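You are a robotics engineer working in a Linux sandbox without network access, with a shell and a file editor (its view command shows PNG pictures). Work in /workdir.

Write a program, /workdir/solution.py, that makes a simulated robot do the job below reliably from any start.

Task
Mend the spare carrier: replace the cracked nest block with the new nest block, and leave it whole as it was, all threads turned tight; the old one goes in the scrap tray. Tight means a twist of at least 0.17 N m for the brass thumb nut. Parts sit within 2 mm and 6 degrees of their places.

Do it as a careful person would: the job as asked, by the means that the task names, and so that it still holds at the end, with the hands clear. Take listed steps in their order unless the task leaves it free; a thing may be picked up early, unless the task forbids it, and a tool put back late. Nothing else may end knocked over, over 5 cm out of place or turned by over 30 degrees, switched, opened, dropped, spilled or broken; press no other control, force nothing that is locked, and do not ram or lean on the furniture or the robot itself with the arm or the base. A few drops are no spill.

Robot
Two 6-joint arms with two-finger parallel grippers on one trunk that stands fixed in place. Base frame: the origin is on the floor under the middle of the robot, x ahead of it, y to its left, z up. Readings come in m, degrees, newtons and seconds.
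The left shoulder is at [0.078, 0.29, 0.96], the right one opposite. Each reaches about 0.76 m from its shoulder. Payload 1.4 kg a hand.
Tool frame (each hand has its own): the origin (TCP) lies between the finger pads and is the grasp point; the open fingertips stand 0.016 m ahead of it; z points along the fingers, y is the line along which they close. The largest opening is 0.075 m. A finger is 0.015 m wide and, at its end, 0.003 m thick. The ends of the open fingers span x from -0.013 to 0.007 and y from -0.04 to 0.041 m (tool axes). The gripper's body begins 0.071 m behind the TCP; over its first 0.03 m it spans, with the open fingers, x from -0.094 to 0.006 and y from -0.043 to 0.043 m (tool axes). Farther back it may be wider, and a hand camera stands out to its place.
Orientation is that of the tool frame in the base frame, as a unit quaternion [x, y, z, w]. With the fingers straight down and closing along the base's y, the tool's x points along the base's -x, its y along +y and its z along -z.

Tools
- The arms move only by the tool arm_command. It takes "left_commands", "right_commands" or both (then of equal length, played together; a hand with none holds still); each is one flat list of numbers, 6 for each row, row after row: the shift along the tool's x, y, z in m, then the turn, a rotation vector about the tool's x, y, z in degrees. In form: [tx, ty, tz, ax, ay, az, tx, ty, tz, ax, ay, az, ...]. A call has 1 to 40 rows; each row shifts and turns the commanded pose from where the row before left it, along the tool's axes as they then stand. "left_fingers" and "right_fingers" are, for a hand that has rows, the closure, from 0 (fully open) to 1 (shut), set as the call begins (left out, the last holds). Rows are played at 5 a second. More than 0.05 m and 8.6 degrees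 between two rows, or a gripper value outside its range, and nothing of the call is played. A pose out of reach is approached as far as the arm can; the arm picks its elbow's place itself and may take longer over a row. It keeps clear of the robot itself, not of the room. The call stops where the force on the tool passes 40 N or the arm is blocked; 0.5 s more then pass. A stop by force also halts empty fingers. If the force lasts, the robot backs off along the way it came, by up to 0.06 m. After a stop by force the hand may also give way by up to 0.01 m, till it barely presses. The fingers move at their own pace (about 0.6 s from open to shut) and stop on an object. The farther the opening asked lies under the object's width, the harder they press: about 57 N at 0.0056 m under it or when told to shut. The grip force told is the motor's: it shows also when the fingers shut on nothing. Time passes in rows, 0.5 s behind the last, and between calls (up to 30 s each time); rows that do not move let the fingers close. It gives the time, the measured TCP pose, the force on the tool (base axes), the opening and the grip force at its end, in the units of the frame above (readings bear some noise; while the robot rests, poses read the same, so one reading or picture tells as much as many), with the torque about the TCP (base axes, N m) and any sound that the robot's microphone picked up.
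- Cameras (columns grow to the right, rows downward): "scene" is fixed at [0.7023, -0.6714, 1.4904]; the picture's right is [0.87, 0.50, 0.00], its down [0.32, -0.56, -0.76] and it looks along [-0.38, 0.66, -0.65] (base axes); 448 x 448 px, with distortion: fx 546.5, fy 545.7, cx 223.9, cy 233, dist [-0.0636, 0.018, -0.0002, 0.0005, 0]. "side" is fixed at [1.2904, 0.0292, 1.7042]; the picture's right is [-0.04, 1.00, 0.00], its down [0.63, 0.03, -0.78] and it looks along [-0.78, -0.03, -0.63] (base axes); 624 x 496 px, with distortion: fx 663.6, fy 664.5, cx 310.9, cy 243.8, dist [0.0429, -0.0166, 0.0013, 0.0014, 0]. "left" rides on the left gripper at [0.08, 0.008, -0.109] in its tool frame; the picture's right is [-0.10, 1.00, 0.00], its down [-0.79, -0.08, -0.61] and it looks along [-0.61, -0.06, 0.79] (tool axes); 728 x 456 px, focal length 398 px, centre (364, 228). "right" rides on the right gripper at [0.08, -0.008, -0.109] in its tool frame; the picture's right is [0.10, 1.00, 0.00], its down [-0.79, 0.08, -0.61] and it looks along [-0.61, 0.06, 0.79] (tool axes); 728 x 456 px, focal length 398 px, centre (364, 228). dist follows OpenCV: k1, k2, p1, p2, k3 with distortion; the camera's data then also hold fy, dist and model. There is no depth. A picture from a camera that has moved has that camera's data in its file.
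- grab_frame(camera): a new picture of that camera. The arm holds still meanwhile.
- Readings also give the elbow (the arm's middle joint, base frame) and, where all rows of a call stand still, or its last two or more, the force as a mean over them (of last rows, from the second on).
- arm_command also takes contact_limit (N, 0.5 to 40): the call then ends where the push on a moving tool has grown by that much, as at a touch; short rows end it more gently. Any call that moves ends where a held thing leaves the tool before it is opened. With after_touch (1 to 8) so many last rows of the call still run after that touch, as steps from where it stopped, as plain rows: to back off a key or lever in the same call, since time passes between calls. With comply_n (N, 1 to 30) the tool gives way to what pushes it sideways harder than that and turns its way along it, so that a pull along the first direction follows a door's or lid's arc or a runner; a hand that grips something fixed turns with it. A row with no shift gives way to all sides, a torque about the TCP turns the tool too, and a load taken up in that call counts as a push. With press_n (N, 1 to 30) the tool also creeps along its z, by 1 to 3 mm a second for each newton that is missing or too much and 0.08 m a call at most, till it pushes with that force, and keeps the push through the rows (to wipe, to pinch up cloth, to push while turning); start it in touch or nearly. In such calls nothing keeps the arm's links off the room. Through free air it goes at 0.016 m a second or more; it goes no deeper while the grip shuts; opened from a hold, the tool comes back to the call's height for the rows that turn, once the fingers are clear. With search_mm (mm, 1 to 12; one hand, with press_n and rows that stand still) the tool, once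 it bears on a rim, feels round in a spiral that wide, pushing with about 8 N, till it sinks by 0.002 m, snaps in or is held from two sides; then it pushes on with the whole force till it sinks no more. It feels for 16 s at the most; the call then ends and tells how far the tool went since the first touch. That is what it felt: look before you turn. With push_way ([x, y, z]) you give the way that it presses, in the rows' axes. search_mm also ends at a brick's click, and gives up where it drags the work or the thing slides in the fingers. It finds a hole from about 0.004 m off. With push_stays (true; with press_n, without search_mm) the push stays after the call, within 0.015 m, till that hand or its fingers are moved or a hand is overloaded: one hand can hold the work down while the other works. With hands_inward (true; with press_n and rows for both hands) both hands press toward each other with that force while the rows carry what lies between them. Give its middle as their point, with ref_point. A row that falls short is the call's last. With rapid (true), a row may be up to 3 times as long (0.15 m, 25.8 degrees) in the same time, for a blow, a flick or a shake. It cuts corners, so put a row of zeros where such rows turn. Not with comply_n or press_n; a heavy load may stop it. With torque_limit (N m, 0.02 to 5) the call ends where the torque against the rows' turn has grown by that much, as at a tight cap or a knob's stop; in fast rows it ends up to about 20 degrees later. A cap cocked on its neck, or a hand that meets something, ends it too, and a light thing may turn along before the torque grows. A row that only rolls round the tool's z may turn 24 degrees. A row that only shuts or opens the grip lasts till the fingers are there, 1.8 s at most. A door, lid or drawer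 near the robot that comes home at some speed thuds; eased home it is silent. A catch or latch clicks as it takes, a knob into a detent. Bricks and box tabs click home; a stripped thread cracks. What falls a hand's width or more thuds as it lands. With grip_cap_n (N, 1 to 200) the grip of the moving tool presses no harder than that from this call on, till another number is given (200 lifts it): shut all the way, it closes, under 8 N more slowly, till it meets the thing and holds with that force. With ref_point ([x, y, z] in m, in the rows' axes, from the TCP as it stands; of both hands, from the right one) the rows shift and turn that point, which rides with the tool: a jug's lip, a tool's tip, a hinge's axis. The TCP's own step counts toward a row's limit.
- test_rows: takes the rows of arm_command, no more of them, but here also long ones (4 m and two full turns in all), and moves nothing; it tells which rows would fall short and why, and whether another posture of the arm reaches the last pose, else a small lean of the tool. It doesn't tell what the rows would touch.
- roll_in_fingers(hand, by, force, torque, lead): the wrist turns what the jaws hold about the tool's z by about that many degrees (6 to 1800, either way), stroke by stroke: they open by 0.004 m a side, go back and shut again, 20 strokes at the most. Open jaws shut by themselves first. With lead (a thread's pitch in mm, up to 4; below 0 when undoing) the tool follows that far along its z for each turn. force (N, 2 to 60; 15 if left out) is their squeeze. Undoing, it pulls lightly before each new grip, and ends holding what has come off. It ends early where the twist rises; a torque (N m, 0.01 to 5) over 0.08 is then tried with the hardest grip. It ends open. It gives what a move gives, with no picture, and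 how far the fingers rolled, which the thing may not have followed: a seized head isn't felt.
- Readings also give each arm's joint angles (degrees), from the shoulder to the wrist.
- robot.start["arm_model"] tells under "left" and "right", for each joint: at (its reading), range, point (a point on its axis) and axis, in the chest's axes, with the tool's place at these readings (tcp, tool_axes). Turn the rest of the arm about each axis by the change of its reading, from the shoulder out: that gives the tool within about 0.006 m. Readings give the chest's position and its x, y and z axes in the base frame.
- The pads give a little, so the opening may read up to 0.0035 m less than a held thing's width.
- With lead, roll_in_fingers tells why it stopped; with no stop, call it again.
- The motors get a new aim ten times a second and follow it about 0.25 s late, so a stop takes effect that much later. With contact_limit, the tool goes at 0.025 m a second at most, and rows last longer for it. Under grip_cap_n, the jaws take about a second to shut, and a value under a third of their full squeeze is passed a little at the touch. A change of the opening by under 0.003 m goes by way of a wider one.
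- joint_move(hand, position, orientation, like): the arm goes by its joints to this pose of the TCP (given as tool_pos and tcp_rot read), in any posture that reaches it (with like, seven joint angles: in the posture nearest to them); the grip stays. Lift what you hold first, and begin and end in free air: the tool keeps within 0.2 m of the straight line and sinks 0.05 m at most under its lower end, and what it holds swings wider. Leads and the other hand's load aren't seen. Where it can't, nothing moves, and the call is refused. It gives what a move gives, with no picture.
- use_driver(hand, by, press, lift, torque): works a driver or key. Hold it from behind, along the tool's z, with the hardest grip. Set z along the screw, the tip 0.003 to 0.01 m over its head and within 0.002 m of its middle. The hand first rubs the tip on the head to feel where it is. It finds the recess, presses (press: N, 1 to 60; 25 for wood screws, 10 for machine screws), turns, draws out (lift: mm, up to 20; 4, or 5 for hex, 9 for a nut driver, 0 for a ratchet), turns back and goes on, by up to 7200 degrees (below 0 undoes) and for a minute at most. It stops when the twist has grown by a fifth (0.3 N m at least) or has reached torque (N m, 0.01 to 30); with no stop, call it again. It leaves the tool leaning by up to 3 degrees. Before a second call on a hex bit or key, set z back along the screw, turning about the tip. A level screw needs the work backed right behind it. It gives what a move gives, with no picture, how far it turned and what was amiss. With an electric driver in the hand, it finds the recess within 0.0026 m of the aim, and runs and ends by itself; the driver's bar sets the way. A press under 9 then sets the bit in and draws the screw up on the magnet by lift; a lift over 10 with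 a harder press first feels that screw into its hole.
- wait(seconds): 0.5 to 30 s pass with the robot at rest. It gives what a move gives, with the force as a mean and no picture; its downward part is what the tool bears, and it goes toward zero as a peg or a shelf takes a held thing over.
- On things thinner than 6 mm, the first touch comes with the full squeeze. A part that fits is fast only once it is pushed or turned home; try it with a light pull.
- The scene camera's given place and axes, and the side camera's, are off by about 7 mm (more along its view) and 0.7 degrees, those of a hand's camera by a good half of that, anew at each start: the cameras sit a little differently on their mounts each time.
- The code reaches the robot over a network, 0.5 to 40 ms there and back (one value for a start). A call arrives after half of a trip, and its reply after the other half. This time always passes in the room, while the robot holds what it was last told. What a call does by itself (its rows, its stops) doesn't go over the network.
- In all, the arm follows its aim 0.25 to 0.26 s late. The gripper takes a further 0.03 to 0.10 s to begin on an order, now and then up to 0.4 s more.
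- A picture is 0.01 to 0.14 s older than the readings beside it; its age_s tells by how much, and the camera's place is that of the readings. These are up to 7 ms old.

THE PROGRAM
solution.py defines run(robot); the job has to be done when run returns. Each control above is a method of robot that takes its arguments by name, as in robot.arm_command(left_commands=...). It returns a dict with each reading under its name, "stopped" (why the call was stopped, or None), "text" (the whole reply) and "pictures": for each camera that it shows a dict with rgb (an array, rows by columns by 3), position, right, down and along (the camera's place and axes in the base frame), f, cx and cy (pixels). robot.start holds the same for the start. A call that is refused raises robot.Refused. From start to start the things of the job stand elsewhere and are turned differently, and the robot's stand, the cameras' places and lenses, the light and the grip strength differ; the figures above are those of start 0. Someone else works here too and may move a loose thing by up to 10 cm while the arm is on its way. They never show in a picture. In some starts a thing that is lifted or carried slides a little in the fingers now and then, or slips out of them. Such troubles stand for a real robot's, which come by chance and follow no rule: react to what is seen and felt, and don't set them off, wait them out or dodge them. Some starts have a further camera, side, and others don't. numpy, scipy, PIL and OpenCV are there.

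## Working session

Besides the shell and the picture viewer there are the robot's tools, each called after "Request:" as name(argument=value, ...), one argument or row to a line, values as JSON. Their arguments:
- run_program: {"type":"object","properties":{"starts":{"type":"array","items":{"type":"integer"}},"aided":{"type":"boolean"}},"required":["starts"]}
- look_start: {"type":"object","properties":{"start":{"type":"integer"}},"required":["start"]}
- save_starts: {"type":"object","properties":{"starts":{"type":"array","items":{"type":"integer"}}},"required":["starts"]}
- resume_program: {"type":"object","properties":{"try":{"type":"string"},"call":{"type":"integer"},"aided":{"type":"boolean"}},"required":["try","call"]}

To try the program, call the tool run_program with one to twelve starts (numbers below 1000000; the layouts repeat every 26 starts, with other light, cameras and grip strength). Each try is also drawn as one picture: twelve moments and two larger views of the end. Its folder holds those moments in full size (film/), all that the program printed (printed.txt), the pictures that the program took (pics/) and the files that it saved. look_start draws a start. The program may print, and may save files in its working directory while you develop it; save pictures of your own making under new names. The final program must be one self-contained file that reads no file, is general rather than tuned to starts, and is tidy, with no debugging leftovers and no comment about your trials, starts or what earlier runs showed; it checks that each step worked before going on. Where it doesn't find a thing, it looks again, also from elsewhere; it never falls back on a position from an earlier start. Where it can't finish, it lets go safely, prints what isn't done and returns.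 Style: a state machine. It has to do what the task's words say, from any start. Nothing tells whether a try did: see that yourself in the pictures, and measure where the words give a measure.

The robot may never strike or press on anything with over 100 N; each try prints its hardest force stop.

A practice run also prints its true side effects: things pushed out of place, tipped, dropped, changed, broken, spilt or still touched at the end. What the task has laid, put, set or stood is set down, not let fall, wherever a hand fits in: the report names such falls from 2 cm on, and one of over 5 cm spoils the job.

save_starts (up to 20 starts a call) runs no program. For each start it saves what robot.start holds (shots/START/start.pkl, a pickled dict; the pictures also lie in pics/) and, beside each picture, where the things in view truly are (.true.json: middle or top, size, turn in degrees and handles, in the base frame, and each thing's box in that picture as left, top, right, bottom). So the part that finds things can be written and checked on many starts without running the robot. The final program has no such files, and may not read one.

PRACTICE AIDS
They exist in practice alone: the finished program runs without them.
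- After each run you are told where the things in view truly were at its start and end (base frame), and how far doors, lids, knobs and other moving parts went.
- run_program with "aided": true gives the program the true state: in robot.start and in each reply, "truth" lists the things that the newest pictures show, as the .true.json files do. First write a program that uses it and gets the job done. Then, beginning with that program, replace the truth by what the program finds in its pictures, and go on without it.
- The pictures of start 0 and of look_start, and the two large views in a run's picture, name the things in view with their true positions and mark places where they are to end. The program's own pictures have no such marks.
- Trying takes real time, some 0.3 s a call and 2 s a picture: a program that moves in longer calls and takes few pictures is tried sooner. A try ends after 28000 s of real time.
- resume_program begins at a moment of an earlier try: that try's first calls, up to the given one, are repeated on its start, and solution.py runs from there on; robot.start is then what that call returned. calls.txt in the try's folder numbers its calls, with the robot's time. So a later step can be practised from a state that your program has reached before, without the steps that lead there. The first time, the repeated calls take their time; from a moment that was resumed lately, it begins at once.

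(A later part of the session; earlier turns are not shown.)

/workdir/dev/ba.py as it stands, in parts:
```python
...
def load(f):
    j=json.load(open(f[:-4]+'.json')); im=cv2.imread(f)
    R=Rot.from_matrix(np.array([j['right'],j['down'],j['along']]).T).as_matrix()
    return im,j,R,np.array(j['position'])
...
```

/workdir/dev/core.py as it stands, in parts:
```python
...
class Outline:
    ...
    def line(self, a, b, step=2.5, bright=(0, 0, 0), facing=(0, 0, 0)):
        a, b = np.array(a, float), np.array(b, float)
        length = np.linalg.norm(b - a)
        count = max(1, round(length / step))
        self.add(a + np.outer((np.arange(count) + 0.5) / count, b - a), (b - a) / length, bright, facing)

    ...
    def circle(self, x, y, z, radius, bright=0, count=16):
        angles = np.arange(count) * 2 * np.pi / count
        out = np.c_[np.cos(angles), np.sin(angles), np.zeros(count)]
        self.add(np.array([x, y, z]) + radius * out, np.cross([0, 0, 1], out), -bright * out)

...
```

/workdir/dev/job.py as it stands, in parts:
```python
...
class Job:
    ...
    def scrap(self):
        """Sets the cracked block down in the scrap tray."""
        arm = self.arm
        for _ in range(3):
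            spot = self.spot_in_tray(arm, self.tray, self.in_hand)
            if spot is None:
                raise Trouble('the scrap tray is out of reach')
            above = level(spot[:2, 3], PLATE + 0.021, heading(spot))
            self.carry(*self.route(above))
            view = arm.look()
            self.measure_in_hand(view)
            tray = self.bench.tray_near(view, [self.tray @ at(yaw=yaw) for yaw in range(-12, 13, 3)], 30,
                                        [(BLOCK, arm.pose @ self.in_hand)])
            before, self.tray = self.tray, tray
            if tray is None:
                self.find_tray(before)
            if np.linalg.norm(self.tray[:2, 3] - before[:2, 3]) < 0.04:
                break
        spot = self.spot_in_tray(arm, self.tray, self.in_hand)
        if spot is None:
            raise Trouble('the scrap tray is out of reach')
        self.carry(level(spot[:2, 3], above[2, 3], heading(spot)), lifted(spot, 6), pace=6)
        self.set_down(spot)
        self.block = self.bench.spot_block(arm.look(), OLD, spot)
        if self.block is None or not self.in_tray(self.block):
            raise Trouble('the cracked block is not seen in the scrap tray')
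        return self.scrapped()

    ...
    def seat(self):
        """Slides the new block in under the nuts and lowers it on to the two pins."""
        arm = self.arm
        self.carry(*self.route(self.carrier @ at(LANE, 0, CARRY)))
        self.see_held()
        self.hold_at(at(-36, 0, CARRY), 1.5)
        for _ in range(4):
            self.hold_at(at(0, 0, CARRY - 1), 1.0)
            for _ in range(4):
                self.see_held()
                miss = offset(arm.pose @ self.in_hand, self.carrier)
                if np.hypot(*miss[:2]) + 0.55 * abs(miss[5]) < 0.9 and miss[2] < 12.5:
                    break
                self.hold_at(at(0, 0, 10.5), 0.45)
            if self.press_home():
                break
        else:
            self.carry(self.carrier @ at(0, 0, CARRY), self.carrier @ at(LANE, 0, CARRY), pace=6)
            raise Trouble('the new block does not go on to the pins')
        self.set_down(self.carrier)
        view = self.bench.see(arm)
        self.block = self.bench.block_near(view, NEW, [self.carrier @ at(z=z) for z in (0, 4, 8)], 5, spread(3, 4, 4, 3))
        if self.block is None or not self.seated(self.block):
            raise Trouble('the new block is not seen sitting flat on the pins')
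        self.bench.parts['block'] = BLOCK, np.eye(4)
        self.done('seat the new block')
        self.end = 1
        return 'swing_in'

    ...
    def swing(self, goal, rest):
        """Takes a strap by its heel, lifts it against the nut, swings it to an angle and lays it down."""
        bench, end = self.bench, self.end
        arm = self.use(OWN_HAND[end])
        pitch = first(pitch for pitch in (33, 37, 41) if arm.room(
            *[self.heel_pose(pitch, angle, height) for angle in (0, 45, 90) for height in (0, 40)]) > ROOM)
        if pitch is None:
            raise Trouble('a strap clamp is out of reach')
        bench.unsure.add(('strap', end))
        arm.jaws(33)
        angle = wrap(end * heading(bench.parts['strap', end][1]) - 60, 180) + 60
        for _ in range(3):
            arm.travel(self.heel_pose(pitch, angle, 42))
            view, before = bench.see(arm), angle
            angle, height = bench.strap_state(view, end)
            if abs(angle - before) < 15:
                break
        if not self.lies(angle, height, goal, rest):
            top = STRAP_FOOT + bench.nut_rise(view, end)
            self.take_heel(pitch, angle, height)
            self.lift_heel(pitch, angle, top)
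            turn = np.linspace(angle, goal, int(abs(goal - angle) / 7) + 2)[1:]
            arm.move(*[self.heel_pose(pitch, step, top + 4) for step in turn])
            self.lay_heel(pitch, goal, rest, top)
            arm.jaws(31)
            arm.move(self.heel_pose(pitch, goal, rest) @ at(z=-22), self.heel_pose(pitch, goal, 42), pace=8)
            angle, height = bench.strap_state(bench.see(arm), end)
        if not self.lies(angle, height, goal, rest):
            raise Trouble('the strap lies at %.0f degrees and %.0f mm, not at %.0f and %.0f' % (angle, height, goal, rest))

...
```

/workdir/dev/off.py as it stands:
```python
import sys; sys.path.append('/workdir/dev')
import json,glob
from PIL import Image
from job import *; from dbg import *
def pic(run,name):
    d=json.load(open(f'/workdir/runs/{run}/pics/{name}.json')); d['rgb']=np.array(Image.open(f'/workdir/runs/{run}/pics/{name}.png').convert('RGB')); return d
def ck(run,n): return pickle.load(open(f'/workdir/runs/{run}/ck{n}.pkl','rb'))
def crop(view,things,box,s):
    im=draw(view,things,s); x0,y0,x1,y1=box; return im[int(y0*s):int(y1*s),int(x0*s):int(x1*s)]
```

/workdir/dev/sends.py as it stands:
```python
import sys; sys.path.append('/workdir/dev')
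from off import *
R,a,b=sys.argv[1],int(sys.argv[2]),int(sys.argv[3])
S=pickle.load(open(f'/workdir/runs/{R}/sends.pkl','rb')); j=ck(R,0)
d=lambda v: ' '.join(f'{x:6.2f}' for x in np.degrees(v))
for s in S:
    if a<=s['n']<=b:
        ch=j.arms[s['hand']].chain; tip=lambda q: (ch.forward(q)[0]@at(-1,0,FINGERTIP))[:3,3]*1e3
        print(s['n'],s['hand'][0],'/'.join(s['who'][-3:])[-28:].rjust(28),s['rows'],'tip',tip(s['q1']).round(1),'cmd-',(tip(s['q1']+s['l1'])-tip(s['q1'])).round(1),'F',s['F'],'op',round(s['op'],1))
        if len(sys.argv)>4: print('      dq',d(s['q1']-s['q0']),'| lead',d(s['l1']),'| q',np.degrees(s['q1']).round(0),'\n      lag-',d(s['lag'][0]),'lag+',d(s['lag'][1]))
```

```bash
cd /workdir; cut -c1-140 runs/016_start3/printed.txt | awk '/== swing_in end 1 yellow call 341/{f=1} /\[470\]/{f=0} f' | head -80;  python3 dev/sends.py 016_start3 352 359;  python3 dev/sends.py 016_start3 382 392 v
```

```text
== swing_in end 1 yellow call 341 clock 414 real 920
   [344] see left C [463.9 -90.4] 0.2 tip [-24.6  57.4  55.5] F [ 3.6 -4.7  0. ] op 33.1
   [344] strap 1 [89.3  0.5]
   [344] nut 1 rise 4.81
   [348] settle miss [-0.1  0.3  0.2 -0.5 -0.2  0.2] F [-4.2  5.8 -0.4]
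   [349] see left C [465.3 -97.2] -0.2 tip [-29.2  58.7  16. ] F [-4.2  5.8 -0.4] op 33.1
   [354] settle miss [-0.6  0.7 -0.8 -0.4 -0.4  0. ] F [-6.8  6.7 -1.3]
   [355] jaws 0 -> 18.9 tip [-20.9  53.6  13.4] F [-4.7  3.4  0.1]
   STOP call 356 stopped in row 5 (left hand): the held thing left the tool; the commanded pose is now the measured one
swing_in: the left arm stopped short: stopped in row 5 (left hand): the held thing left the tool; the commanded pose is now the measured one
== swing_in end 1 yellow call 359 clock 433 real 952
   [362] see left C [466.2 -95.3] 0.3 tip [-21.   48.4  59. ] F [-0.4  0.8  3.2] op 32.9
   [362] strap 1 [91.6  0.4]
   [362] nut 1 rise 4.72
   [367] settle miss [-1.1  1.4 -0.1 -0.   0.4  0.2] F [-0.7  2.4  0.6]
   [368] see left C [465.9 -95.8] 0.1 tip [-25.5  51.7  20.2] F [-0.7  2.4  0.6] op 32.9
   [369] settle miss [-0.5  0.3  0.5  0.2  0.1 -0. ] F [-4.8  7.1  0.4]
   [370] jaws 0 -> 19.1 tip [-20.6  51.7  11.3] F [-6.9  7.1  0.6]
   [372] see left C [465.9 -95.4] 0.2 tip [-22.2  50.3  26.8] F [ 0.7 -0.1 -4.5] op 19.1
   [374] see left C [465.4 -93.4] -0.3 tip [-1.1 73.6 26.6] F [-8.   3.6 -1.3] op 19.1
   [377] settle miss [ 1.9  0.3 -1.8 -1.5  0.7 -0.2] F [-2.2  2.3  2.2]
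   [379] settle miss [ 0.2 -1.  -0.5 -0.  -0.2 -0.1] F [-4.5  1.7  0.7]
   [382] see left C [464.9 -94.4] 0.0 tip [ 6.8 74.8 56.7] F [-8.3  3.8 -1.5] op 31.1
   [382] strap 1 [1.1 9.3]
== tighten end 1 yellow call 382 clock 455 real 996
   plan_turns ('right', 10, -55.0, 120.0)
   [386] see right C [478.2 -87.7] 0.2 tip [ 4.5  2.5 84.8] F [-9.8 -4.5 -2.6] op 75.0
tighten: the right arm stopped short: out of reach
back_off: it found no way there; nothing moved
back_off: it found no way there; nothing moved
== tighten end 1 yellow call 391 clock 471 real 1018
   plan_turns ('right', 15, -45.0, 110.0)
   [394] see right C [480. -89.] -0.7 tip [-15.5  51.9  43. ] F [7.6 4.5 0.7] op 39.1
   [396] see right C [483.7 -93.8] 2.5 tip [-7.9 57.3 54. ] F [9.5 7.3 1.2] op 39.1
   [398] see right C [482.5 -94.1] 1.8 tip [-6.5 47.8 50.3] F [-12.2  -5.6  -2.6] op 39.1
   [398] nut 1 rise 5.55
   [404] settle miss [ 2.6  1.7  3.6  0.5 -0.5  0.7] F [1.6 1.6 1. ]
   [409] settle miss [ 5.3  3.6  5.4  0.8 -1.3  0.9] F [-6.6 -2.9 -1.8]
   [410] jaws 0 -> 23.0 tip [-0.6 50.4 29. ] F [-6.8 -3.1  0.2]
   [417] settle miss [ 4.5  2.2  3.6  0.7 -0.9  1.4] F [6.3 4.7 1.5]
   [418] jaws 0 -> 22.8 tip [-0.8 51.  29.4] F [3.3 3.5 1.2]
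   [424] settle miss [ 1.6 -0.1  0.5  0.1 -0.3  1.4] F [3.5 2.2 1.3]
   [425] jaws 0 -> 22.8 tip [-0.8 52.5 32.6] F [0.6 1.7 1.8]
   [428] see right C [480.9 -93.2] 1.4 tip [-5.  49.8 25.9] F [-9.1 -7.1 -1. ] op 38.6
   [428] nut 1 rise 3.47
   [432] settle miss [ 1.6  1.3 -0.2  0.5 -0.6  1.2] F [2.7 3.4 2.4]
   [433] jaws 0 -> 22.8 tip [ 1.3 51.1 32.5] F [2.7 2.7 3. ]
   [440] settle miss [ 3.9  1.3  3.   0.5 -0.6  1.2] F [-3.  -2.1 -0.5]
   [441] jaws 0 -> 22.8 tip [ 1.1 52.5 28.8] F [1.5 3.  0.5]
   [446] settle miss [ 0.3  0.2  1.2  0.  -0.   1.5] F [3.8 3.5 0.6]
   [447] jaws 0 -> 22.8 tip [ 0.6 52.5 30.1] F [1.7 0.5 1.3]
   [450] see right C [480.8 -93.2] 1.3 tip [-4.2 49.9 27.4] F [-6.6 -6.5  0.1] op 38.6
   [450] nut 1 rise 2.27
   [455] settle miss [ 5.4  3.   5.6  0.8 -1.2  1.3] F [-7.2 -3.3 -2.6]
   [456] jaws 0 -> 22.8 tip [-0.1 52.  28.2] F [-8. -3.  0.]
   [463] settle miss [ 5.2  2.3  4.4  0.7 -1.   1.5] F [-6.2 -3.8 -2.8]
   [464] jaws 0 -> 22.8 tip [-0.3 51.5 27.9] F [-4.6 -1.3  0.4]
   [471] settle miss [ 5.9  3.6  5.6  0.9 -1.4  1.5] F [-5.3 -1.8 -1. ]
   [472] jaws 0 -> 22.8 tip [-0.4 50.4 26.2] F [-1.4  0.9  0.4]
   [475] see right C [480.3 -93.3] 1.5 tip [-3.2 50.3 25.8] F [-5.5 -4.1  0.1] op 38.6
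   [475] nut 1 rise 1.12
   [480] settle miss [ 4.6  2.6  4.   0.8 -1.1  1.3] F [-4.3 -2.  -1.2]
   [481] jaws 0 -> 22.8 tip [ 0.  51.4 26.4] F [-9.5 -4.5 -0.5]
   [488] settle miss [ 3.7  2.2  3.3  0.7 -0.7  1.3] F [-5.2 -2.5 -1.4]
   [489] jaws 0 -> 22.8 tip [ 0.5 51.6 27.5] F [0.4 1.8 0.8]
   [492] see right C [480.  -93.1] 1.7 tip [-2.3 51.5 25.8] F [-8.8 -7.1 -0.6] op 38.9
   [492] nut 1 rise 0.19
   [497] settle miss [ 3.4  0.2  1.4  0.5 -0.7  1.3] F [-8.  -3.6 -1.5]
   [498] roll 66 hold False Mz 0.060 F [10.3  5.5  1.8]
   [499] roll 55 hold False Mz 0.120 F [9.2 6.2 0.8]
   [500] roll 44 hold False Mz 0.120 F [ 2.2  1.6 -1.8]
   [501] roll 32 hold False Mz 0.090 F [ 4.5  2.3 -0.1]
   [502] roll 21 hold False Mz 0.090 F [-8.2 -7.2  0. ]
   [503] roll 10 hold False Mz 0.080 F [-8.  -6.5 -0.8]
   [504] roll -1 hold False Mz 0.110 F [-4.4 -4.1  0.2]
   [505] roll -12 hold False Mz 0.090 F [-6.8 -4.4 -0.4]
   [510] settle miss [ 3.6 -1.3  3.7  0.8 -0.5  0.9] F [-2.4 -2.4 -0.6]
   [511] jaws 0 -> 23.0 tip [-0.3 52.3 25.3] F [-3.9 -2.9 -0.8]
   [512] roll 66 hold True Mz 0.190 F [9.9 7.  0.3]
   [513] roll 55 hold True Mz 0.110 F [ 8.6  5.2 -1.3]
352 l           take_heel/g/settle 1 tip [446.3 -50.5 841. ] cmd- [-2.1  6.2 -8.6] F [ 1.4 -1.4  2.5] op 33.1
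353 l           take_heel/g/settle 1 tip [446.5 -50.6 841.2] cmd- [ 4.1 -0.8  0.8] F [-4.9  6.7 -0.8] op 33.1
354 l           take_heel/g/settle 1 tip [447.7 -52.  843.4] cmd- [ 3.3  0.1 -0.8] F [-6.8  6.7 -1.3] op 33.1
355 l             take_heel/g/jaws 1 tip [446.7 -50.1 844.7] cmd- [ 4.3 -1.8 -2.1] F [-4.7  3.4  0.1] op 18.9
356 l        lift_heel/move/follow 5 tip [446.6 -51.4 856.6] cmd- [0. 0. 0.] F [ 1.  -1.4  0.7] op 0.0
357 l                let_go/g/jaws 1 tip [446.5 -51.5 856.4] cmd- [0.1 0.1 0.2] F [ 0.5 -1.   0.1] op 34.0
358 l         back_off/move/follow 4 tip [445.9 -50.8 892.2] cmd- [ 2.4 -2.5 19.9] F [-0.4  0.1 -3.3] op 34.0
383 l           park/travel/follow 14 tip [253.7 471.9 998.9] cmd- [-4.8 -0.9  2.6] F [2.7 4.1 2.6] op 31.1
      dq -72.18 -39.22  25.66  32.94  28.58  43.27 | lead  -0.23  -0.65   0.13   0.69   0.76   1.32 | q [-40.   4.  92.  81.  89. -11.] 
      lag-  -0.15  -1.90  -1.32  -1.10  -0.67  -0.58 lag+   0.18   1.50   0.84   0.87   1.10   0.59
384 r       view_from_above/g/jaws 1 tip [ 248.9 -461.4  998.6] cmd- [-1.2 -0.5  0.7] F [ 0.5  0.  -0.2] op 75.0
      dq  -0.12   0.32  -1.06   0.48   0.01  -0.26 | lead  -0.46   0.37  -0.48   0.64  -0.44  -0.82 | q [-40.   7.  90.  85.  88. -12.] 
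      lag-  -0.26  -2.18  -0.86  -1.01  -1.11  -0.96 lag+   0.62   1.12   1.10   0.75   0.95   0.69
385 r iew_from_above/travel/follow 12 tip [473.2 -85.9 902.6] cmd- [0.5 2.6 7.2] F [-9.8 -4.5 -2.6] op 75.0
      dq  67.28  40.97 -39.52 -13.22   1.58  10.18 | lead   0.25  -0.95   0.06  -0.23   0.17   0.79 | q [27. 48. 51. 72. 90. -2.] 
      lag-  -0.26  -2.18  -0.86  -1.01  -1.11  -0.96 lag+   0.62   1.12   1.10   0.75   0.95   0.69
387 r             reach_nut/g/jaws 1 tip [474.7 -85.2 903.7] cmd- [-1.   2.   6.1] F [-7.3 -3.5 -1.4] op 39.1
      dq   0.05   0.12  -0.47   0.04   0.21   0.26 | lead   0.20  -1.07   0.53  -0.26  -0.04   0.53 | q [27. 48. 50. 72. 90. -1.] 
      lag-  -0.26  -2.18  -0.86  -1.01  -1.11  -0.96 lag+   0.62   1.12   1.10   0.75   0.95   0.69
388 r      reach_nut/travel/follow 8 tip [483.1 -51.6 902.1] cmd- [0. 0. 0.] F [2.7 1.8 1.9] op 39.1
      dq   1.66  13.95 -25.78  14.43   4.68  38.01 | lead   0.00   0.00   0.00   0.00   0.00   0.00 | q [29. 62. 25. 87. 94. 37.] 
      lag-  -0.26  -2.18  -0.86  -1.01  -1.11  -0.96 lag+   0.62   1.12   1.10   0.75   0.95   0.69
389 r                let_go/g/jaws 1 tip [480.6 -53.1 901.4] cmd- [2.5 1.5 0.7] F [-1.8 -2.1 -0.3] op 51.1
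      dq  -0.01   0.83  -1.45   1.63   0.29   1.51 | lead   0.01  -0.83   1.45  -1.63  -0.29  -1.51 | q [29. 63. 23. 88. 95. 38.] 
      lag-  -0.26  -2.18  -0.86  -1.01  -1.11  -0.96 lag+   0.62   1.12   1.10   0.75   0.95   0.69
392 r             reach_nut/g/jaws 1 tip [480.2 -53.  901.2] cmd- [2.9 1.4 0.9] F [-0.4 -0.3  0.6] op 39.1
      dq   0.02   0.12  -0.18   0.16  -0.07  -0.10 | lead  -0.00  -0.94   1.63  -1.79  -0.21  -1.41 | q [29. 63. 23. 88. 95. 38.] 
      lag-  -0.26  -2.18  -0.86  -1.01  -1.11  -0.96 lag+   0.62   1.12   1.10   0.75   0.95   0.69
```

```bash
cd /workdir; python3 dev/sends.py 016_start3 449 472 v
```

```text
449 r               run_nut/g/jaws 1 tip [461.3 -44.7 848.8] cmd- [ 4.   4.9 -2.7] F [-6.6 -6.5  0.1] op 38.6
      dq   0.26   0.38  -0.30   1.44   0.19   1.69 | lead   0.14   0.72  -0.76  -1.09  -0.30  -1.30 | q [ 33.  55.  49.  76. 104.  77.] 
      lag-  -0.65  -2.18  -1.32  -0.10  -1.24  -1.10 lag+   0.62   1.46   1.10   0.59   0.95   0.69
451 r             roll/move/follow 8 tip [463.8 -42.9 847. ] cmd- [ 5.6  1.3 -0.6] F [-9.9 -4.5 -1.2] op 38.6
      dq  -1.58  -0.43   1.21  -2.20 -30.08 -151.75 | lead  -0.71   1.44  -2.50   1.80  -1.61  -6.60 | q [ 31.  55.  50.  74.  74. -74.] 
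      lag-  -0.65  -2.18  -1.32  -0.10  -1.24  -1.10 lag+   0.62   1.46   1.10   0.59   0.95   0.69
452 r            take_nut/g/settle 1 tip [463.4 -40.  853.5] cmd- [5.4 2.9 1.8] F [-8.8 -4.5 -1.4] op 38.6
      dq   0.22  -0.07  -1.34   1.72  -0.48  -3.74 | lead  -0.38   0.46  -1.24   0.17  -1.00  -2.84 | q [ 32.  55.  49.  76.  74. -78.] 
      lag-  -0.65  -2.18  -1.32  -0.10  -1.24  -1.10 lag+   0.62   1.46   1.10   0.59   0.95   0.69
453 r            take_nut/g/settle 1 tip [465.8 -44.6 853.4] cmd- [ 8.1 -2.7 -1.7] F [2.1 2.7 2.5] op 38.6
      dq  -0.27  -0.09   0.15   0.01   0.89  -0.25 | lead  -0.61   0.48  -0.55  -0.44   0.32  -2.57 | q [ 31.  55.  49.  76.  75. -78.] 
      lag-  -0.65  -2.18  -1.28  -0.10  -1.12  -1.10 lag+   0.62   1.46   1.10   0.38   0.95   0.69
454 r            take_nut/g/settle 1 tip [461.1 -44.6 845.1] cmd- [ 1.9  3.5 -0.5] F [3.2 1.6 1.5] op 38.9
      dq   0.22   0.14   1.66  -0.85  -0.20  -0.07 | lead  -0.37   0.25  -0.31  -0.12  -1.69  -2.57 | q [ 32.  55.  51.  75.  74. -78.] 
      lag-  -0.63  -2.18  -1.28  -0.27  -1.12  -1.10 lag+   0.62   1.46   1.10   0.38   0.72   0.69
455 r            take_nut/g/settle 1 tip [461.7 -44.1 846.8] cmd- [10.   4.3  9.5] F [-7.2 -3.3 -2.6] op 38.6
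      dq  -0.19  -0.19  -0.04  -0.02  -0.50  -0.09 | lead  -0.65   0.43  -2.96   0.84  -1.35  -2.47 | q [ 31.  54.  51.  75.  74. -78.] 
      lag-  -0.63  -2.18  -1.28  -0.20  -1.32  -1.10 lag+   0.62   1.46   0.87   0.38   0.72   0.69
456 r              take_nut/g/jaws 1 tip [467.2 -41.  849.4] cmd- [4.5 1.2 6.9] F [-8. -3.  0.] op 22.8
      dq  -0.03   0.24  -1.08  -0.36  -0.04  -0.28 | lead  -0.62   0.19  -1.88   1.21  -1.31  -2.19 | q [ 31.  55.  50.  75.  74. -79.] 
      lag-  -0.64  -2.18  -1.32  -0.20  -1.32  -1.10 lag+   0.62   1.46   0.87   0.61   0.72   0.69
457 r             roll/move/follow 10 tip [465.6 -43.3 848.6] cmd- [-0.9  3.9 -2.9] F [-8.  -7.5 -1.1] op 22.8
      dq   1.37   0.38  -0.53   0.20  29.93 153.10 | lead   0.44   0.74  -0.73   0.43   0.08   1.88 | q [ 33.  55.  49.  75. 104.  74.] 
      lag-  -0.64  -2.18  -1.32  -0.20  -1.32  -1.10 lag+   0.62   1.46   0.87   0.61   0.72   0.69
458 r               run_nut/g/jaws 1 tip [462.1 -44.  847.3] cmd- [ 2.6  4.6 -1.6] F [-1.  -2.8  1.8] op 38.9
      dq   0.29   0.13   0.08   1.17   0.52   3.50 | lead   0.15   0.62  -0.80  -0.75  -0.44  -1.62 | q [ 33.  55.  49.  76. 104.  78.] 
      lag-  -0.64  -2.18  -1.32  -0.20  -1.32  -1.10 lag+   0.62   1.46   0.87   0.61   0.72   0.69
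459 r             roll/move/follow 8 tip [462.1 -42.6 845.5] cmd- [7.  1.3 0.5] F [-9.5 -5.2 -1.1] op 38.9
      dq  -1.46  -0.84   1.99  -2.42 -30.08 -151.87 | lead  -0.84   1.73  -3.29   2.27  -1.73  -6.90 | q [ 32.  54.  51.  74.  74. -74.] 
      lag-  -0.64  -2.18  -1.32  -0.20  -1.32  -1.10 lag+   0.62   1.46   0.87   0.61   0.72   0.69
460 r            take_nut/g/settle 1 tip [460.7 -43.3 846.8] cmd- [10.1  2.9  8. ] F [2.6 2.1 1. ] op 38.9
      dq  -0.05  -0.22   0.10   0.94  -0.40  -3.83 | lead  -0.70   0.61  -2.95   1.01  -1.12  -3.02 | q [ 31.  54.  51.  75.  74. -78.] 
      lag-  -0.64  -2.18  -1.32  -0.20  -1.32  -1.10 lag+   0.62   1.46   0.87   0.61   0.72   0.69
461 r            take_nut/g/settle 1 tip [461.5 -43.2 846.8] cmd- [11.1  0.8  7.7] F [-2.4  0.1 -1.2] op 38.9
      dq  -0.03   0.25  -0.46   0.27   0.01  -0.36 | lead  -0.78   0.14  -2.04   0.29  -0.56  -2.62 | q [ 31.  54.  51.  75.  74. -78.] 
      lag-  -0.66  -2.18  -1.32  -0.20  -1.22  -1.10 lag+   0.62   1.46   0.87   0.81   0.72   0.69
462 r            take_nut/g/settle 1 tip [461.2 -43.5 846.9] cmd- [10.6  0.7  9.8] F [-3.  -0.5 -2.4] op 38.9
      dq   0.04  -0.06   0.09   0.02   0.15   0.03 | lead  -0.81   0.20  -2.64   0.97  -0.70  -2.74 | q [ 31.  54.  51.  75.  74. -78.] 
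      lag-  -0.66  -2.18  -1.32  -0.20  -1.22  -1.10 lag+   0.62   1.46   0.87   0.81   0.72   0.69
463 r            take_nut/g/settle 1 tip [461.9 -43.4 847.5] cmd- [10.7  1.   8.6] F [-6.2 -3.8 -2.8] op 38.9
      dq  -0.05   0.07  -0.27   0.11  -0.04  -0.04 | lead  -0.71   0.13  -2.22   0.49  -0.50  -2.60 | q [ 31.  54.  51.  75.  74. -78.] 
      lag-  -0.66  -2.18  -1.32  -0.20  -1.22  -1.10 lag+   0.62   1.46   0.87   0.89   0.72   0.69
464 r              take_nut/g/jaws 1 tip [467.  -41.5 849.1] cmd- [ 5.7 -0.9  7. ] F [-4.6 -1.3  0.4] op 22.8
      dq  -0.07  -0.04  -0.33  -0.76   0.11  -0.33 | lead  -0.64   0.17  -1.89   1.25  -0.61  -2.27 | q [ 31.  54.  50.  74.  74. -79.] 
      lag-  -0.66  -2.18  -1.32  -0.20  -1.22  -1.10 lag+   0.62   1.46   0.87   0.89   0.72   0.69
465 r             roll/move/follow 10 tip [464.9 -43.1 848.1] cmd- [-1.3  3.1 -2.9] F [-7.1 -6.2  0. ] op 22.8
      dq   1.33   0.46  -0.65   0.36  29.58 153.03 | lead   0.44   0.99  -1.18   0.92   0.23   1.73 | q [ 33.  55.  50.  75. 104.  74.] 
      lag-  -0.66  -2.18  -1.32  -0.20  -1.22  -1.10 lag+   0.62   1.46   0.87   0.89   0.72   0.69
466 r               run_nut/g/jaws 1 tip [458.9 -43.5 847.5] cmd- [ 4.7  3.4 -2.2] F [-7.4 -6.8 -0.7] op 38.6
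      dq   0.43   0.12  -0.02   1.64   0.35   3.23 | lead   0.02   0.88  -1.16  -0.72  -0.11  -1.50 | q [ 33.  55.  50.  76. 104.  78.] 
      lag-  -0.66  -2.18  -1.32  -0.20  -1.22  -1.10 lag+   0.62   1.46   0.87   0.89   0.72   0.69
467 r             roll/move/follow 8 tip [462.6 -44.4 845.1] cmd- [5.7 2.  0.5] F [-9.3 -5.8 -0.7] op 38.6
      dq  -1.77  -0.39   1.27  -2.24 -29.67 -151.96 | lead  -0.69   1.54  -2.94   2.12  -1.72  -6.69 | q [ 31.  55.  51.  74.  74. -74.] 
      lag-  -0.66  -2.18  -1.32  -0.20  -1.22  -1.10 lag+   0.62   1.46   0.87   0.89   0.72   0.69
468 r            take_nut/g/settle 1 tip [460.1 -43.5 846. ] cmd- [7.6 5.7 8.4] F [-6.5 -2.9 -1.9] op 38.6
      dq   0.11   0.02  -0.23   1.25  -0.55  -4.11 | lead  -0.28   0.37  -2.62   0.84  -1.11  -2.59 | q [ 31.  55.  51.  75.  74. -78.] 
      lag-  -0.66  -2.18  -1.32  -0.20  -1.22  -1.10 lag+   0.62   1.46   0.87   0.89   0.72   0.69
469 r            take_nut/g/settle 1 tip [460.9 -44.9 845.9] cmd- [11.4  2.3  8.6] F [-2.6 -0.7 -1.8] op 38.6
      dq  -0.15  -0.06   0.12  -0.10   0.12   0.04 | lead  -0.67   0.43  -2.80   0.68  -0.64  -2.65 | q [ 31.  55.  51.  75.  74. -78.] 
      lag-  -0.66  -2.18  -1.32  -0.20  -1.16  -1.10 lag+   0.62   1.46   0.87   0.86   0.72   0.69
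470 r            take_nut/g/settle 1 tip [460.4 -43.7 846. ] cmd- [9.9 4.4 8.3] F [-3.5 -1.8 -1.1] op 38.6
      dq   0.15   0.04  -0.10   0.04  -0.02  -0.04 | lead  -0.32   0.35  -2.59   0.54  -0.50  -2.56 | q [ 31.  55.  51.  75.  74. -78.] 
      lag-  -0.66  -2.18  -1.32  -0.20  -1.16  -1.10 lag+   0.62   1.46   0.87   0.86   0.72   0.69
471 r            take_nut/g/settle 1 tip [461.1 -44.7 846. ] cmd- [11.5  2.1  8.6] F [-5.3 -1.8 -1. ] op 38.6
      dq  -0.15   0.06  -0.11   0.06   0.01   0.11 | lead  -0.64   0.29  -2.54   0.48  -0.51  -2.67 | q [ 31.  55.  51.  75.  74. -78.] 
      lag-  -0.66  -2.18  -1.32  -0.20  -1.16  -1.10 lag+   0.62   1.46   0.87   0.86   0.72   0.69
472 r              take_nut/g/jaws 1 tip [466.9 -42.6 847.5] cmd- [5.7 0.  7.1] F [-1.4  0.9  0.4] op 22.8
      dq  -0.08  -0.19  -0.05  -1.14   0.14  -0.37 | lead  -0.56   0.47  -2.49   1.63  -0.64  -2.30 | q [ 31.  54.  51.  74.  74. -79.] 
      lag-  -0.65  -2.18  -1.32  -0.20  -1.16  -1.10 lag+   0.62   1.46   0.87   0.86   0.72   0.69
```

```bash
cd /workdir; python3 dev/sends.py 016_start16 271 283 v; python3 - <<'EOF'
import pickle,numpy as np
d=pickle.load(open('/workdir/shots/3/start.pkl','rb'))
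print(d['arm_model']['right'])
EOF
```

```text
271 l            carry/move/follow 25 tip [391.8  69.  849.8] cmd- [ 3.1 -1.7  1.4] F [-5.2  5.2 -1.5] op 43.3
      dq  36.46 -18.99  30.50  -8.36   4.26   8.88 | lead   0.25   0.76  -1.38   0.89   0.90   0.55 | q [ 39.  20. 109.  28. 108.  37.] 
      lag-  -0.16  -2.28  -0.69  -0.70  -0.94  -0.36 lag+   0.20   1.50   0.97   0.47   1.04   0.55
273 l            carry/move/follow 4 tip [410.2  66.7 848.4] cmd- [ 0.4 -0.6 -0.1] F [-5.7  4.1 -1.2] op 43.3
      dq  -1.88   3.17  -4.24   0.67  -1.54  -1.75 | lead  -0.07   0.31  -0.52   0.40  -0.33  -0.46 | q [ 38.  23. 105.  29. 107.  35.] 
      lag-  -0.16  -2.28  -0.69  -0.70  -0.94  -0.36 lag+   0.20   1.50   0.97   0.47   1.04   0.55
274 l             hold_at/g/settle 1 tip [411.8  66.4 857.1] cmd- [ 4.9 -0.7 16. ] F [ 3.7 -3.3 -2. ] op 43.3
      dq   0.18  -1.20  -0.07   0.25   0.64  -0.11 | lead   0.16  -2.10  -0.09  -0.11   1.16  -0.04 | q [ 38.  22. 105.  29. 107.  35.] 
      lag-  -0.16  -2.28  -0.69  -0.70  -0.94  -0.36 lag+   0.20   1.50   0.97   0.47   1.04   0.55
275 l            carry/move/follow 7 tip [439.8  67.  848.8] cmd- [ 6.9  0.5 -2.1] F [-8.2  4.7  0.6] op 43.3
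      dq  -2.94   6.19  -7.64   2.32  -2.18  -2.71 | lead  -0.53   0.92  -0.74  -0.75  -0.08  -0.73 | q [ 35.  28.  97.  31. 105.  32.] 
      lag-  -0.16  -2.19  -0.69  -0.70  -0.94  -0.36 lag+   0.18   1.50   0.97   0.47   1.10   0.55
276 l             hold_at/g/settle 1 tip [439.7  66.6 849.2] cmd- [12.6  1.8  1.9] F [-4.   1.8  0.5] op 43.3
      dq   0.32  -0.01  -0.02  -0.01   0.62  -0.17 | lead   0.07   0.41  -0.14  -2.29   2.95   0.01 | q [ 35.  28.  97.  31. 106.  32.] 
      lag-  -0.16  -2.19  -0.69  -0.70  -0.94  -0.36 lag+   0.18   1.50   0.97   0.47   1.10   0.55
277 l             hold_at/g/settle 1 tip [440.1  67.1 849.3] cmd- [14.5  3.6  2.3] F [-2.3 -0.4  2.1] op 43.3
      dq  -0.02  -0.01   0.02  -0.03   0.17   0.05 | lead  -0.24   0.42  -0.16  -2.46   2.98  -0.04 | q [ 35.  28.  97.  31. 106.  32.] 
      lag-  -0.16  -2.19  -0.69  -0.93  -0.94  -0.36 lag+   0.12   1.50   0.97   0.47   1.32   0.55
278 l             hold_at/g/settle 1 tip [440.1  67.2 849.3] cmd- [15.3  3.3  2.7] F [-3.6  0.5  1.5] op 43.3
      dq   0.04   0.05  -0.09   0.09   0.09  -0.09 | lead  -0.23   0.35  -0.07  -2.74   3.12   0.05 | q [ 35.  28.  97.  31. 106.  32.] 
      lag-  -0.20  -2.19  -0.69  -1.10  -0.94  -0.36 lag+   0.12   1.50   0.97   0.47   1.32   0.55
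279 l             hold_at/g/settle 1 tip [440.2  67.2 849.2] cmd- [13.7  1.1  1.4] F [-2.7 -2.   3.5] op 43.3
      dq  -0.13  -0.03   0.05  -0.07  -0.27   0.04 | lead  -0.80   0.38  -0.13  -2.60   0.76   0.00 | q [ 35.  28.  97.  31. 106.  32.] 
      lag-  -0.20  -2.19  -0.69  -1.10  -0.94  -0.36 lag+   0.12   1.50   0.97   0.47   1.32   0.55
280 l             hold_at/g/settle 1 tip [440.2  67.2 849.1] cmd- [15.6  4.1  2.8] F [-3.8  0.   2.4] op 43.3
      dq   0.04   0.06  -0.08   0.09   0.11   0.03 | lead  -0.34   0.32  -0.05  -2.73   3.06  -0.02 | q [ 35.  29.  97.  31. 106.  32.] 
      lag-  -0.43  -2.19  -0.69  -1.10  -0.94  -0.36 lag+   0.12   1.50   0.97   0.47   1.32   0.55
281 l             hold_at/g/settle 1 tip [440.2  67.3 849.2] cmd- [15.3  4.2  2.6] F [-2.7 -0.6  2.1] op 43.3
      dq  -0.01  -0.02   0.01   0.01  -0.00  -0.01 | lead  -0.29   0.34  -0.05  -2.66   3.17  -0.01 | q [ 35.  28.  97.  31. 106.  32.] 
      lag-  -0.43  -2.19  -0.69  -1.10  -0.94  -0.36 lag+   0.12   1.50   0.97   0.47   1.32   0.55
283 l            carry/move/follow 2 tip [440.7  68.3 849.5] cmd- [14.4  8.1  9.6] F [ 2.5 -6.7  1.9] op 43.3
      dq  -0.27  -0.57   0.97  -1.09  -0.39  -0.29 | lead  -1.14  -1.23   0.66  -2.38   1.77  -0.47 | q [ 35.  28.  98.  30. 106.  32.] 
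      lag-  -0.43  -2.19  -0.69  -1.10  -0.94  -0.36 lag+   0.12   1.50   0.97   0.47   1.32   0.55
{'at': [11.49, 7.95, 0.0, 86.7, 85.47, 89.3, 11.24], 'range': [[-148.0, 173.0], [-88.0, 118.0], [0.0, 0.0], [2.0, 175.0], [-88.0, 88.0], [2.0, 178.0], [-118.0, 118.0]], 'point': [[0.06, -0.3, -0.0409], [0.0796, -0.296, 0.0], [0.0796, -0.296, 0.0], [0.1154, -0.2887, 0.2615], [0.3595, -0.2391, 0.3014], [0.398, -0.2313, 0.2273], [0.3592, -0.2387, 0.1921]], 'axis': [[0.0, 0.0, 1.0], [-0.1992, 0.98, 0.0], [0.0, 0.0, 0.0], [-0.1992, 0.98, 0.0], [-0.1992, 0.98, 0.0], [-0.98, -0.1992, 0.0021], [-0.0045, 0.0116, -0.9999]], 'slides': [False, False, False, False, False, False, False], 'tcp': [0.3146, -0.2374, 0.0613], 'tool_axes': [[-1.0, -0.0044, 0.0045], [-0.0043, 0.9999, 0.0116], [-0.0045, 0.0116, -0.9999]]}
```

```bash
cd /workdir/dev; cat > t.py <<'EOF'
from off import *
try:
    import matplotlib; print('mpl')
except Exception as e: print(e)
rows=[]
W,H=250,200
im=np.full((H*6,W*6,3),255,np.uint8)
k=0
for R in ('016_start2','016_start16','016_start3'):
    S=pickle.load(open(f'/workdir/runs/{R}/sends.pkl','rb'))
    for hand in ('left','right'):
        for s in S:
            if s['hand']!=hand or (R=='016_start3' and hand=='right' and s['n']>387): continue
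            who='/'.join(s['who'])
            if 'jaws' in who or any(w in who for w in ('lift_heel','lay_heel','press_home','set_down','swing/move')): continue
            if 'roll' in who and s['op']<30: continue
            col=(0,0,255) if 'settle' in who else (0,160,0) if 'travel' in who else (200,0,200) if 'roll' in who else (255,0,0)
            for i in range(6):
                dq=np.degrees(s['q1'][i]-s['q0'][i]); l=np.degrees(s['l1'][i])
                x=W*i+W/2+np.arcsinh(dq*2)*22; y=H*k+H/2-np.clip(l,-3.2,3.2)*30
                cv2.circle(im,(int(x),int(y)),2,col,-1)
        for i in range(6):
            cv2.rectangle(im,(W*i,H*k),(W*i+W,H*k+H),(0,0,0)); cv2.line(im,(W*i+W//2,H*k),(W*i+W//2,H*k+H),(150,150,150))
            for l in (-2,-1,0,1,2): cv2.line(im,(W*i,H*k+H//2-30*l),(W*i+W,H*k+H//2-30*l),(220,220,220) if l else (120,120,120))
        cv2.putText(im,R[4:]+hand,(3,H*k+14),0,.45,(0,0,0)); k+=1
cv2.imwrite('m.png',im)
EOF
python3 t.py; cat > ../solution.py <<'EOF'
import sys; sys.path.append('/workdir/dev')
def run(robot):
    print(robot.start['text'])
    r=robot.arm_command(left_commands=[0]*6,left_fingers=1-39/75,grip_cap_n=200); print(r['text'])
    r=robot.arm_command(left_commands=[0]*6); print(r['text'])
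EOF
```

```text
No module named 'matplotlib'
```

View /workdir/dev/m.png

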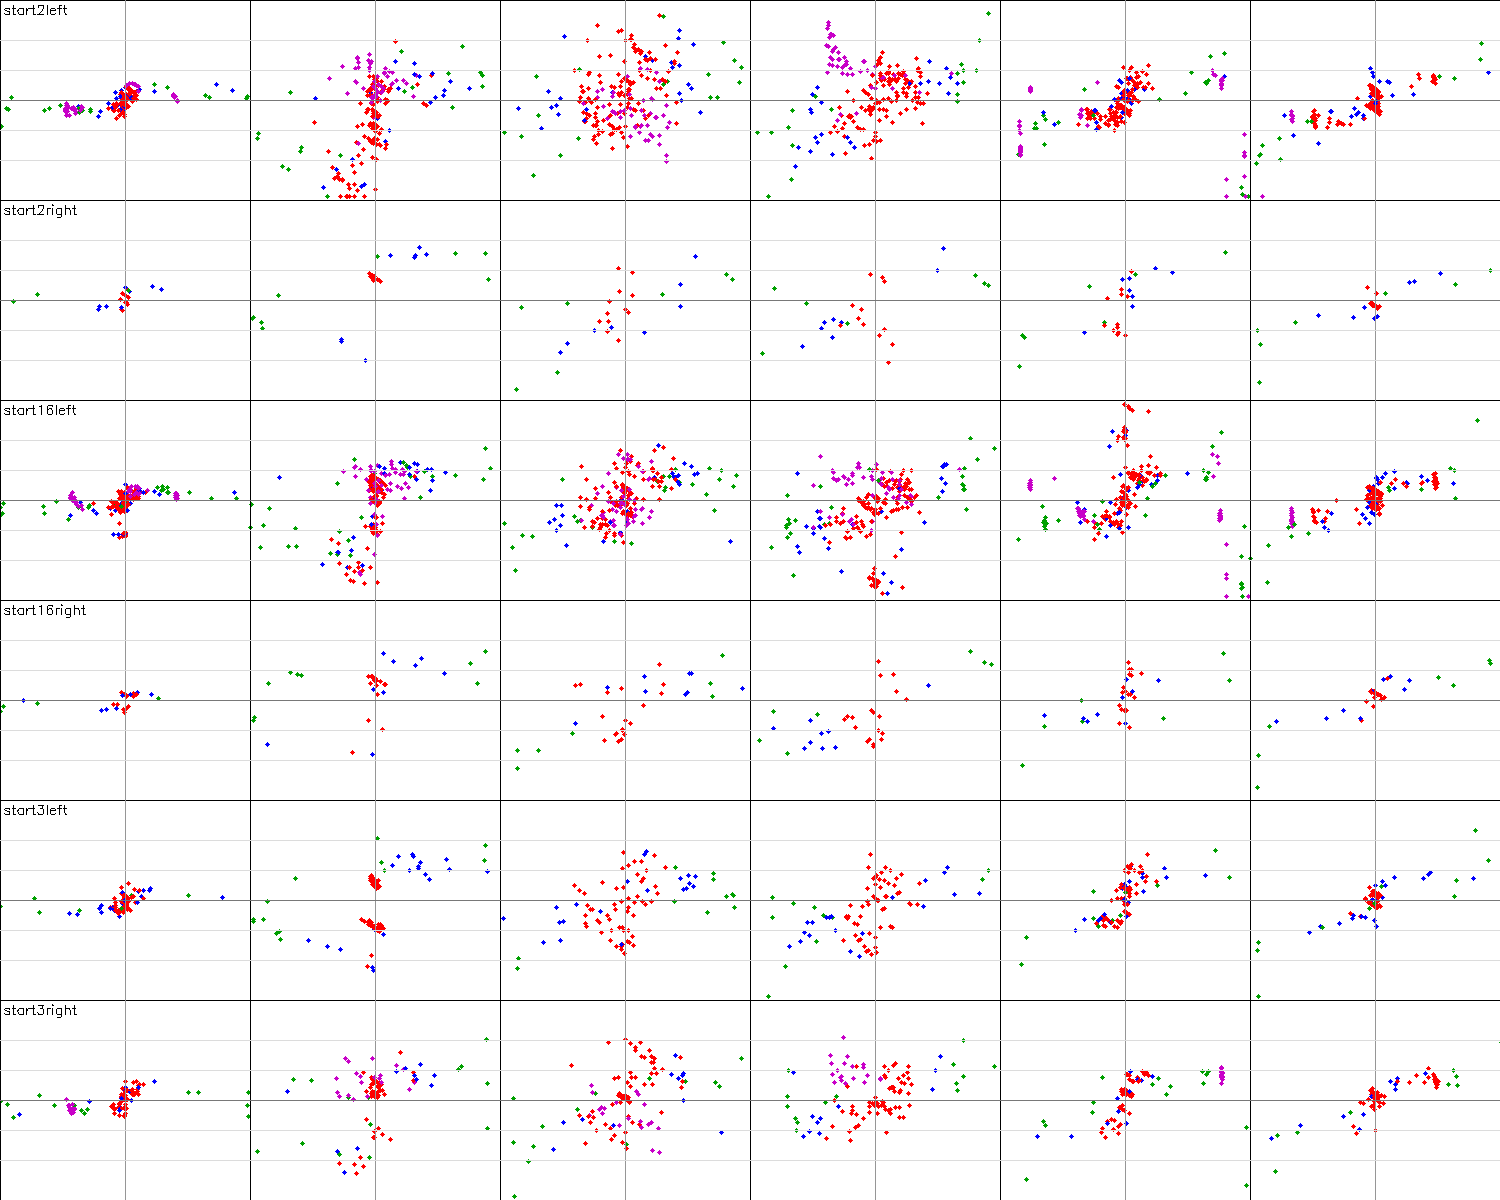

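Request:
resume_program(
  try="016_start16",
  call=23,
)

```text
start 16: the program ran to its end; ended at 43 s after 2 calls; force stops 0; side effects: none; picture: runs/017_start16/film.png
truly, at the start (base frame, m): new nest block middle [0.566, 0.299, 0.814], turned 119.0 degrees; strap clamp middle [0.468, 0.112, 0.838], turned -90.0 degrees; strap clamp middle [0.468, 0.008, 0.838], turned -90.0 degrees; brass thumb nut middle [0.468, 0.112, 0.851], turned -90.0 degrees; brass thumb nut middle [0.468, 0.008, 0.851], turned -90.0 degrees; cracked nest block middle [0.468, 0.06, 0.836], turned -90.0 degrees; scrap tray top [0.468, -0.15, 0.804], turned -90.0 degrees; spare part tray middle [0.468, 0.265, 0.804], turned -90.0 degrees; scrap tray middle [0.468, -0.15, 0.816], turned -90.0 degrees; spare carrier middle [0.468, 0.06, 0.828], turned -90.0 degrees; timer dial middle [0.644, -0.03, 0.859], turned to -60.0 degrees (shut -60.0, open 60.0); start button middle [0.642, -0.125, 0.853], slid to -0.0 (shut 0.0, open 0.003); emergency stop button middle [0.66, 0.278, 0.881], slid to 0.0 (shut 0.0, open 0.007); feed button middle [0.644, 0.345, 0.855], slid to -0.0 (shut 0.0, open 0.003)
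truly, at the end (base frame, m): new nest block middle [0.566, 0.299, 0.814], turned 119.0 degrees; strap clamp middle [0.468, 0.112, 0.838], turned -90.0 degrees; strap clamp middle [0.468, 0.008, 0.838], turned -90.0 degrees; brass thumb nut middle [0.468, 0.112, 0.852], turned -13.0 degrees; brass thumb nut middle [0.468, 0.008, 0.851], turned -90.0 degrees; cracked nest block middle [0.468, 0.06, 0.836], turned -90.0 degrees; scrap tray top [0.468, -0.15, 0.804], turned -90.0 degrees; spare carrier middle [0.468, 0.06, 0.828], turned -90.0 degrees; spare part tray middle [0.468, 0.265, 0.804], turned -90.0 degrees; timer dial middle [0.644, -0.03, 0.859], turned to -60.0 degrees (shut -60.0, open 60.0); red reject box middle [0.684, 0.075, 0.817], turned -93.0 degrees; green pass box middle [0.68, 0.175, 0.817], turned -88.0 degrees; emergency stop button middle [0.66, 0.278, 0.881], slid to 0.0 (shut 0.0, open 0.007); scrap tray middle [0.468, -0.15, 0.816], turned -90.0 degrees; start button middle [0.642, -0.125, 0.853], slid to -0.0 (shut 0.0, open 0.003); feed button middle [0.644, 0.345, 0.855], slid to -0.0 (shut 0.0, open 0.003)
truly, parts that move: timer dial turns from -60 (shut) to 60 (open) degrees: -60 at the start, -60 to -60 on the way, -60 at the end; start button slides from 0 (shut) to 3 (open) mm: -0 at the start, -0 to -0 on the way, -0 at the end; emergency stop button slides from 0 (shut) to 7 (open) mm: 0 at the start, 0 to 0 on the way, 0 at the end; feed button slides from 0 (shut) to 3 (open) mm: -0 at the start, -0 to -0 on the way, -0 at the end; return button slides from 0 (shut) to 3 (open) mm: -0 at the start, -0 to -0 on the way, -0 at the end; trim dial turns from -90 (shut) to 90 (open) degrees: 0 at the start, 0 to 0 on the way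, 0 at the end
clock: 40.9
left_tool_pos: [0.4655, 0.1062, 0.8649]
left_tcp_rot: [-0.644, 0.76, 0.052, 0.067]
left_contact_force: [-7.9, 3.2, -1.7]
left_moment: [0.06, -0.13, 0.0]
left_opening: 0.0228
left_finger_force: 26.3
left_joint angles: [23.7, 42.6, 0.0, 71.2, 68.2, 99.5, 104.4]
left_elbow: [0.2419, 0.22, 1.1539]
right_tool_pos: [0.2457, -0.4721, 1.0101]
right_tcp_rot: [0.262, 0.965, -0.005, -0.013]
right_contact_force: [-0.3, 1.1, 1.2]
right_moment: [-0.02, 0.05, -0.06]
right_opening: 0.075
right_finger_force: 0.1
right_joint angles: [-40.4, 6.6, 0.0, 91.0, 83.6, 91.1, -10.0]
right_elbow: [0.0978, -0.333, 1.2219]
left joints allow a turn about the tool's z of: [230.0, 0.0]
chest position: [-0.0001, 0.0001, 0.9601]
chest axes: [[1.0, 0.0, 0.0], [0.0, 1.0, 0.0], [0.0, 0.0, 1.0]]
clock: 41.9
left_tool_pos: [0.4644, 0.1053, 0.8657]
left_tcp_rot: [-0.666, 0.741, 0.054, 0.06]
left_contact_force: [-6.4, 3.0, -1.2]
left_mean force: [-7.21, 4.02, -1.33]
left_moment: [0.08, -0.08, -0.06]
left_opening: 0.0388
left_finger_force: 0.1
left_joint angles: [23.7, 42.6, 0.0, 71.1, 69.1, 98.8, 107.8]
left_elbow: [0.2419, 0.22, 1.1539]
right_tool_pos: [0.2456, -0.4721, 1.01]
right_tcp_rot: [0.262, 0.965, -0.005, -0.013]
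right_contact_force: [-0.3, 1.1, 0.4]
right_mean force: [-0.41, 0.41, 0.63]
right_moment: [-0.04, 0.07, -0.05]
right_opening: 0.075
right_finger_force: 0.1
right_joint angles: [-40.4, 6.6, 0.0, 91.0, 83.6, 91.1, -10.0]
right_elbow: [0.0978, -0.333, 1.2219]
left joints allow a turn about the tool's z of: [230.0, 0.0]
chest position: [-0.0001, 0.0001, 0.9601]
chest axes: [[1.0, 0.0, 0.0], [0.0, 1.0, 0.0], [0.0, 0.0, 1.0]]
clock: 42.6
left_tool_pos: [0.4645, 0.1051, 0.8658]
left_tcp_rot: [-0.666, 0.741, 0.053, 0.059]
left_contact_force: [-5.7, 2.4, -0.8]
left_mean force: [-5.1, 2.83, -0.86]
left_moment: [0.04, -0.01, -0.06]
left_opening: 0.0388
left_finger_force: 0.0
left_joint angles: [23.7, 42.6, 0.0, 71.1, 69.1, 98.7, 107.8]
left_elbow: [0.2419, 0.22, 1.1539]
right_tool_pos: [0.2456, -0.4721, 1.01]
right_tcp_rot: [0.262, 0.965, -0.005, -0.013]
right_contact_force: [-0.9, -0.6, 0.6]
right_mean force: [-0.3, 0.65, 0.94]
right_moment: [-0.08, 0.03, -0.08]
right_opening: 0.075
right_finger_force: 0.1
right_joint angles: [-40.4, 6.6, 0.0, 91.0, 83.6, 91.1, -10.0]
right_elbow: [0.0978, -0.333, 1.2219]
left joints allow a turn about the tool's z of: [230.0, 0.0]
chest position: [-0.0001, 0.0001, 0.9601]
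chest axes: [[1.0, 0.0, 0.0], [0.0, 1.0, 0.0], [0.0, 0.0, 1.0]]
```

```bash
cd /workdir; cat > solution.py <<'EOF'
import sys; sys.path.append('/workdir/dev')
def show(r): print([l for l in r['text'].split('\n') if not l.startswith(('right','chest','left_el','left_m','left_f','left_c'))], r['stopped'])
def run(robot):
    r=robot.arm_command(left_commands=[1e-17,-2e-17,1e-17,1e-15,1e-15,-1e-15],left_fingers=1-39/75,grip_cap_n=200); show(r)
    r=robot.arm_command(left_commands=[0,0,-0.02,0,0,0]*3); show(r)
    for k in range(5):
        r=robot.arm_command(left_commands=[0,0,0,0,0,-3]); show(r)
    r=robot.arm_command(left_commands=[0,0,0,0,0,8]*2); show(r)
    print(list(r.keys()))
EOF
```

```text
(no output)
```

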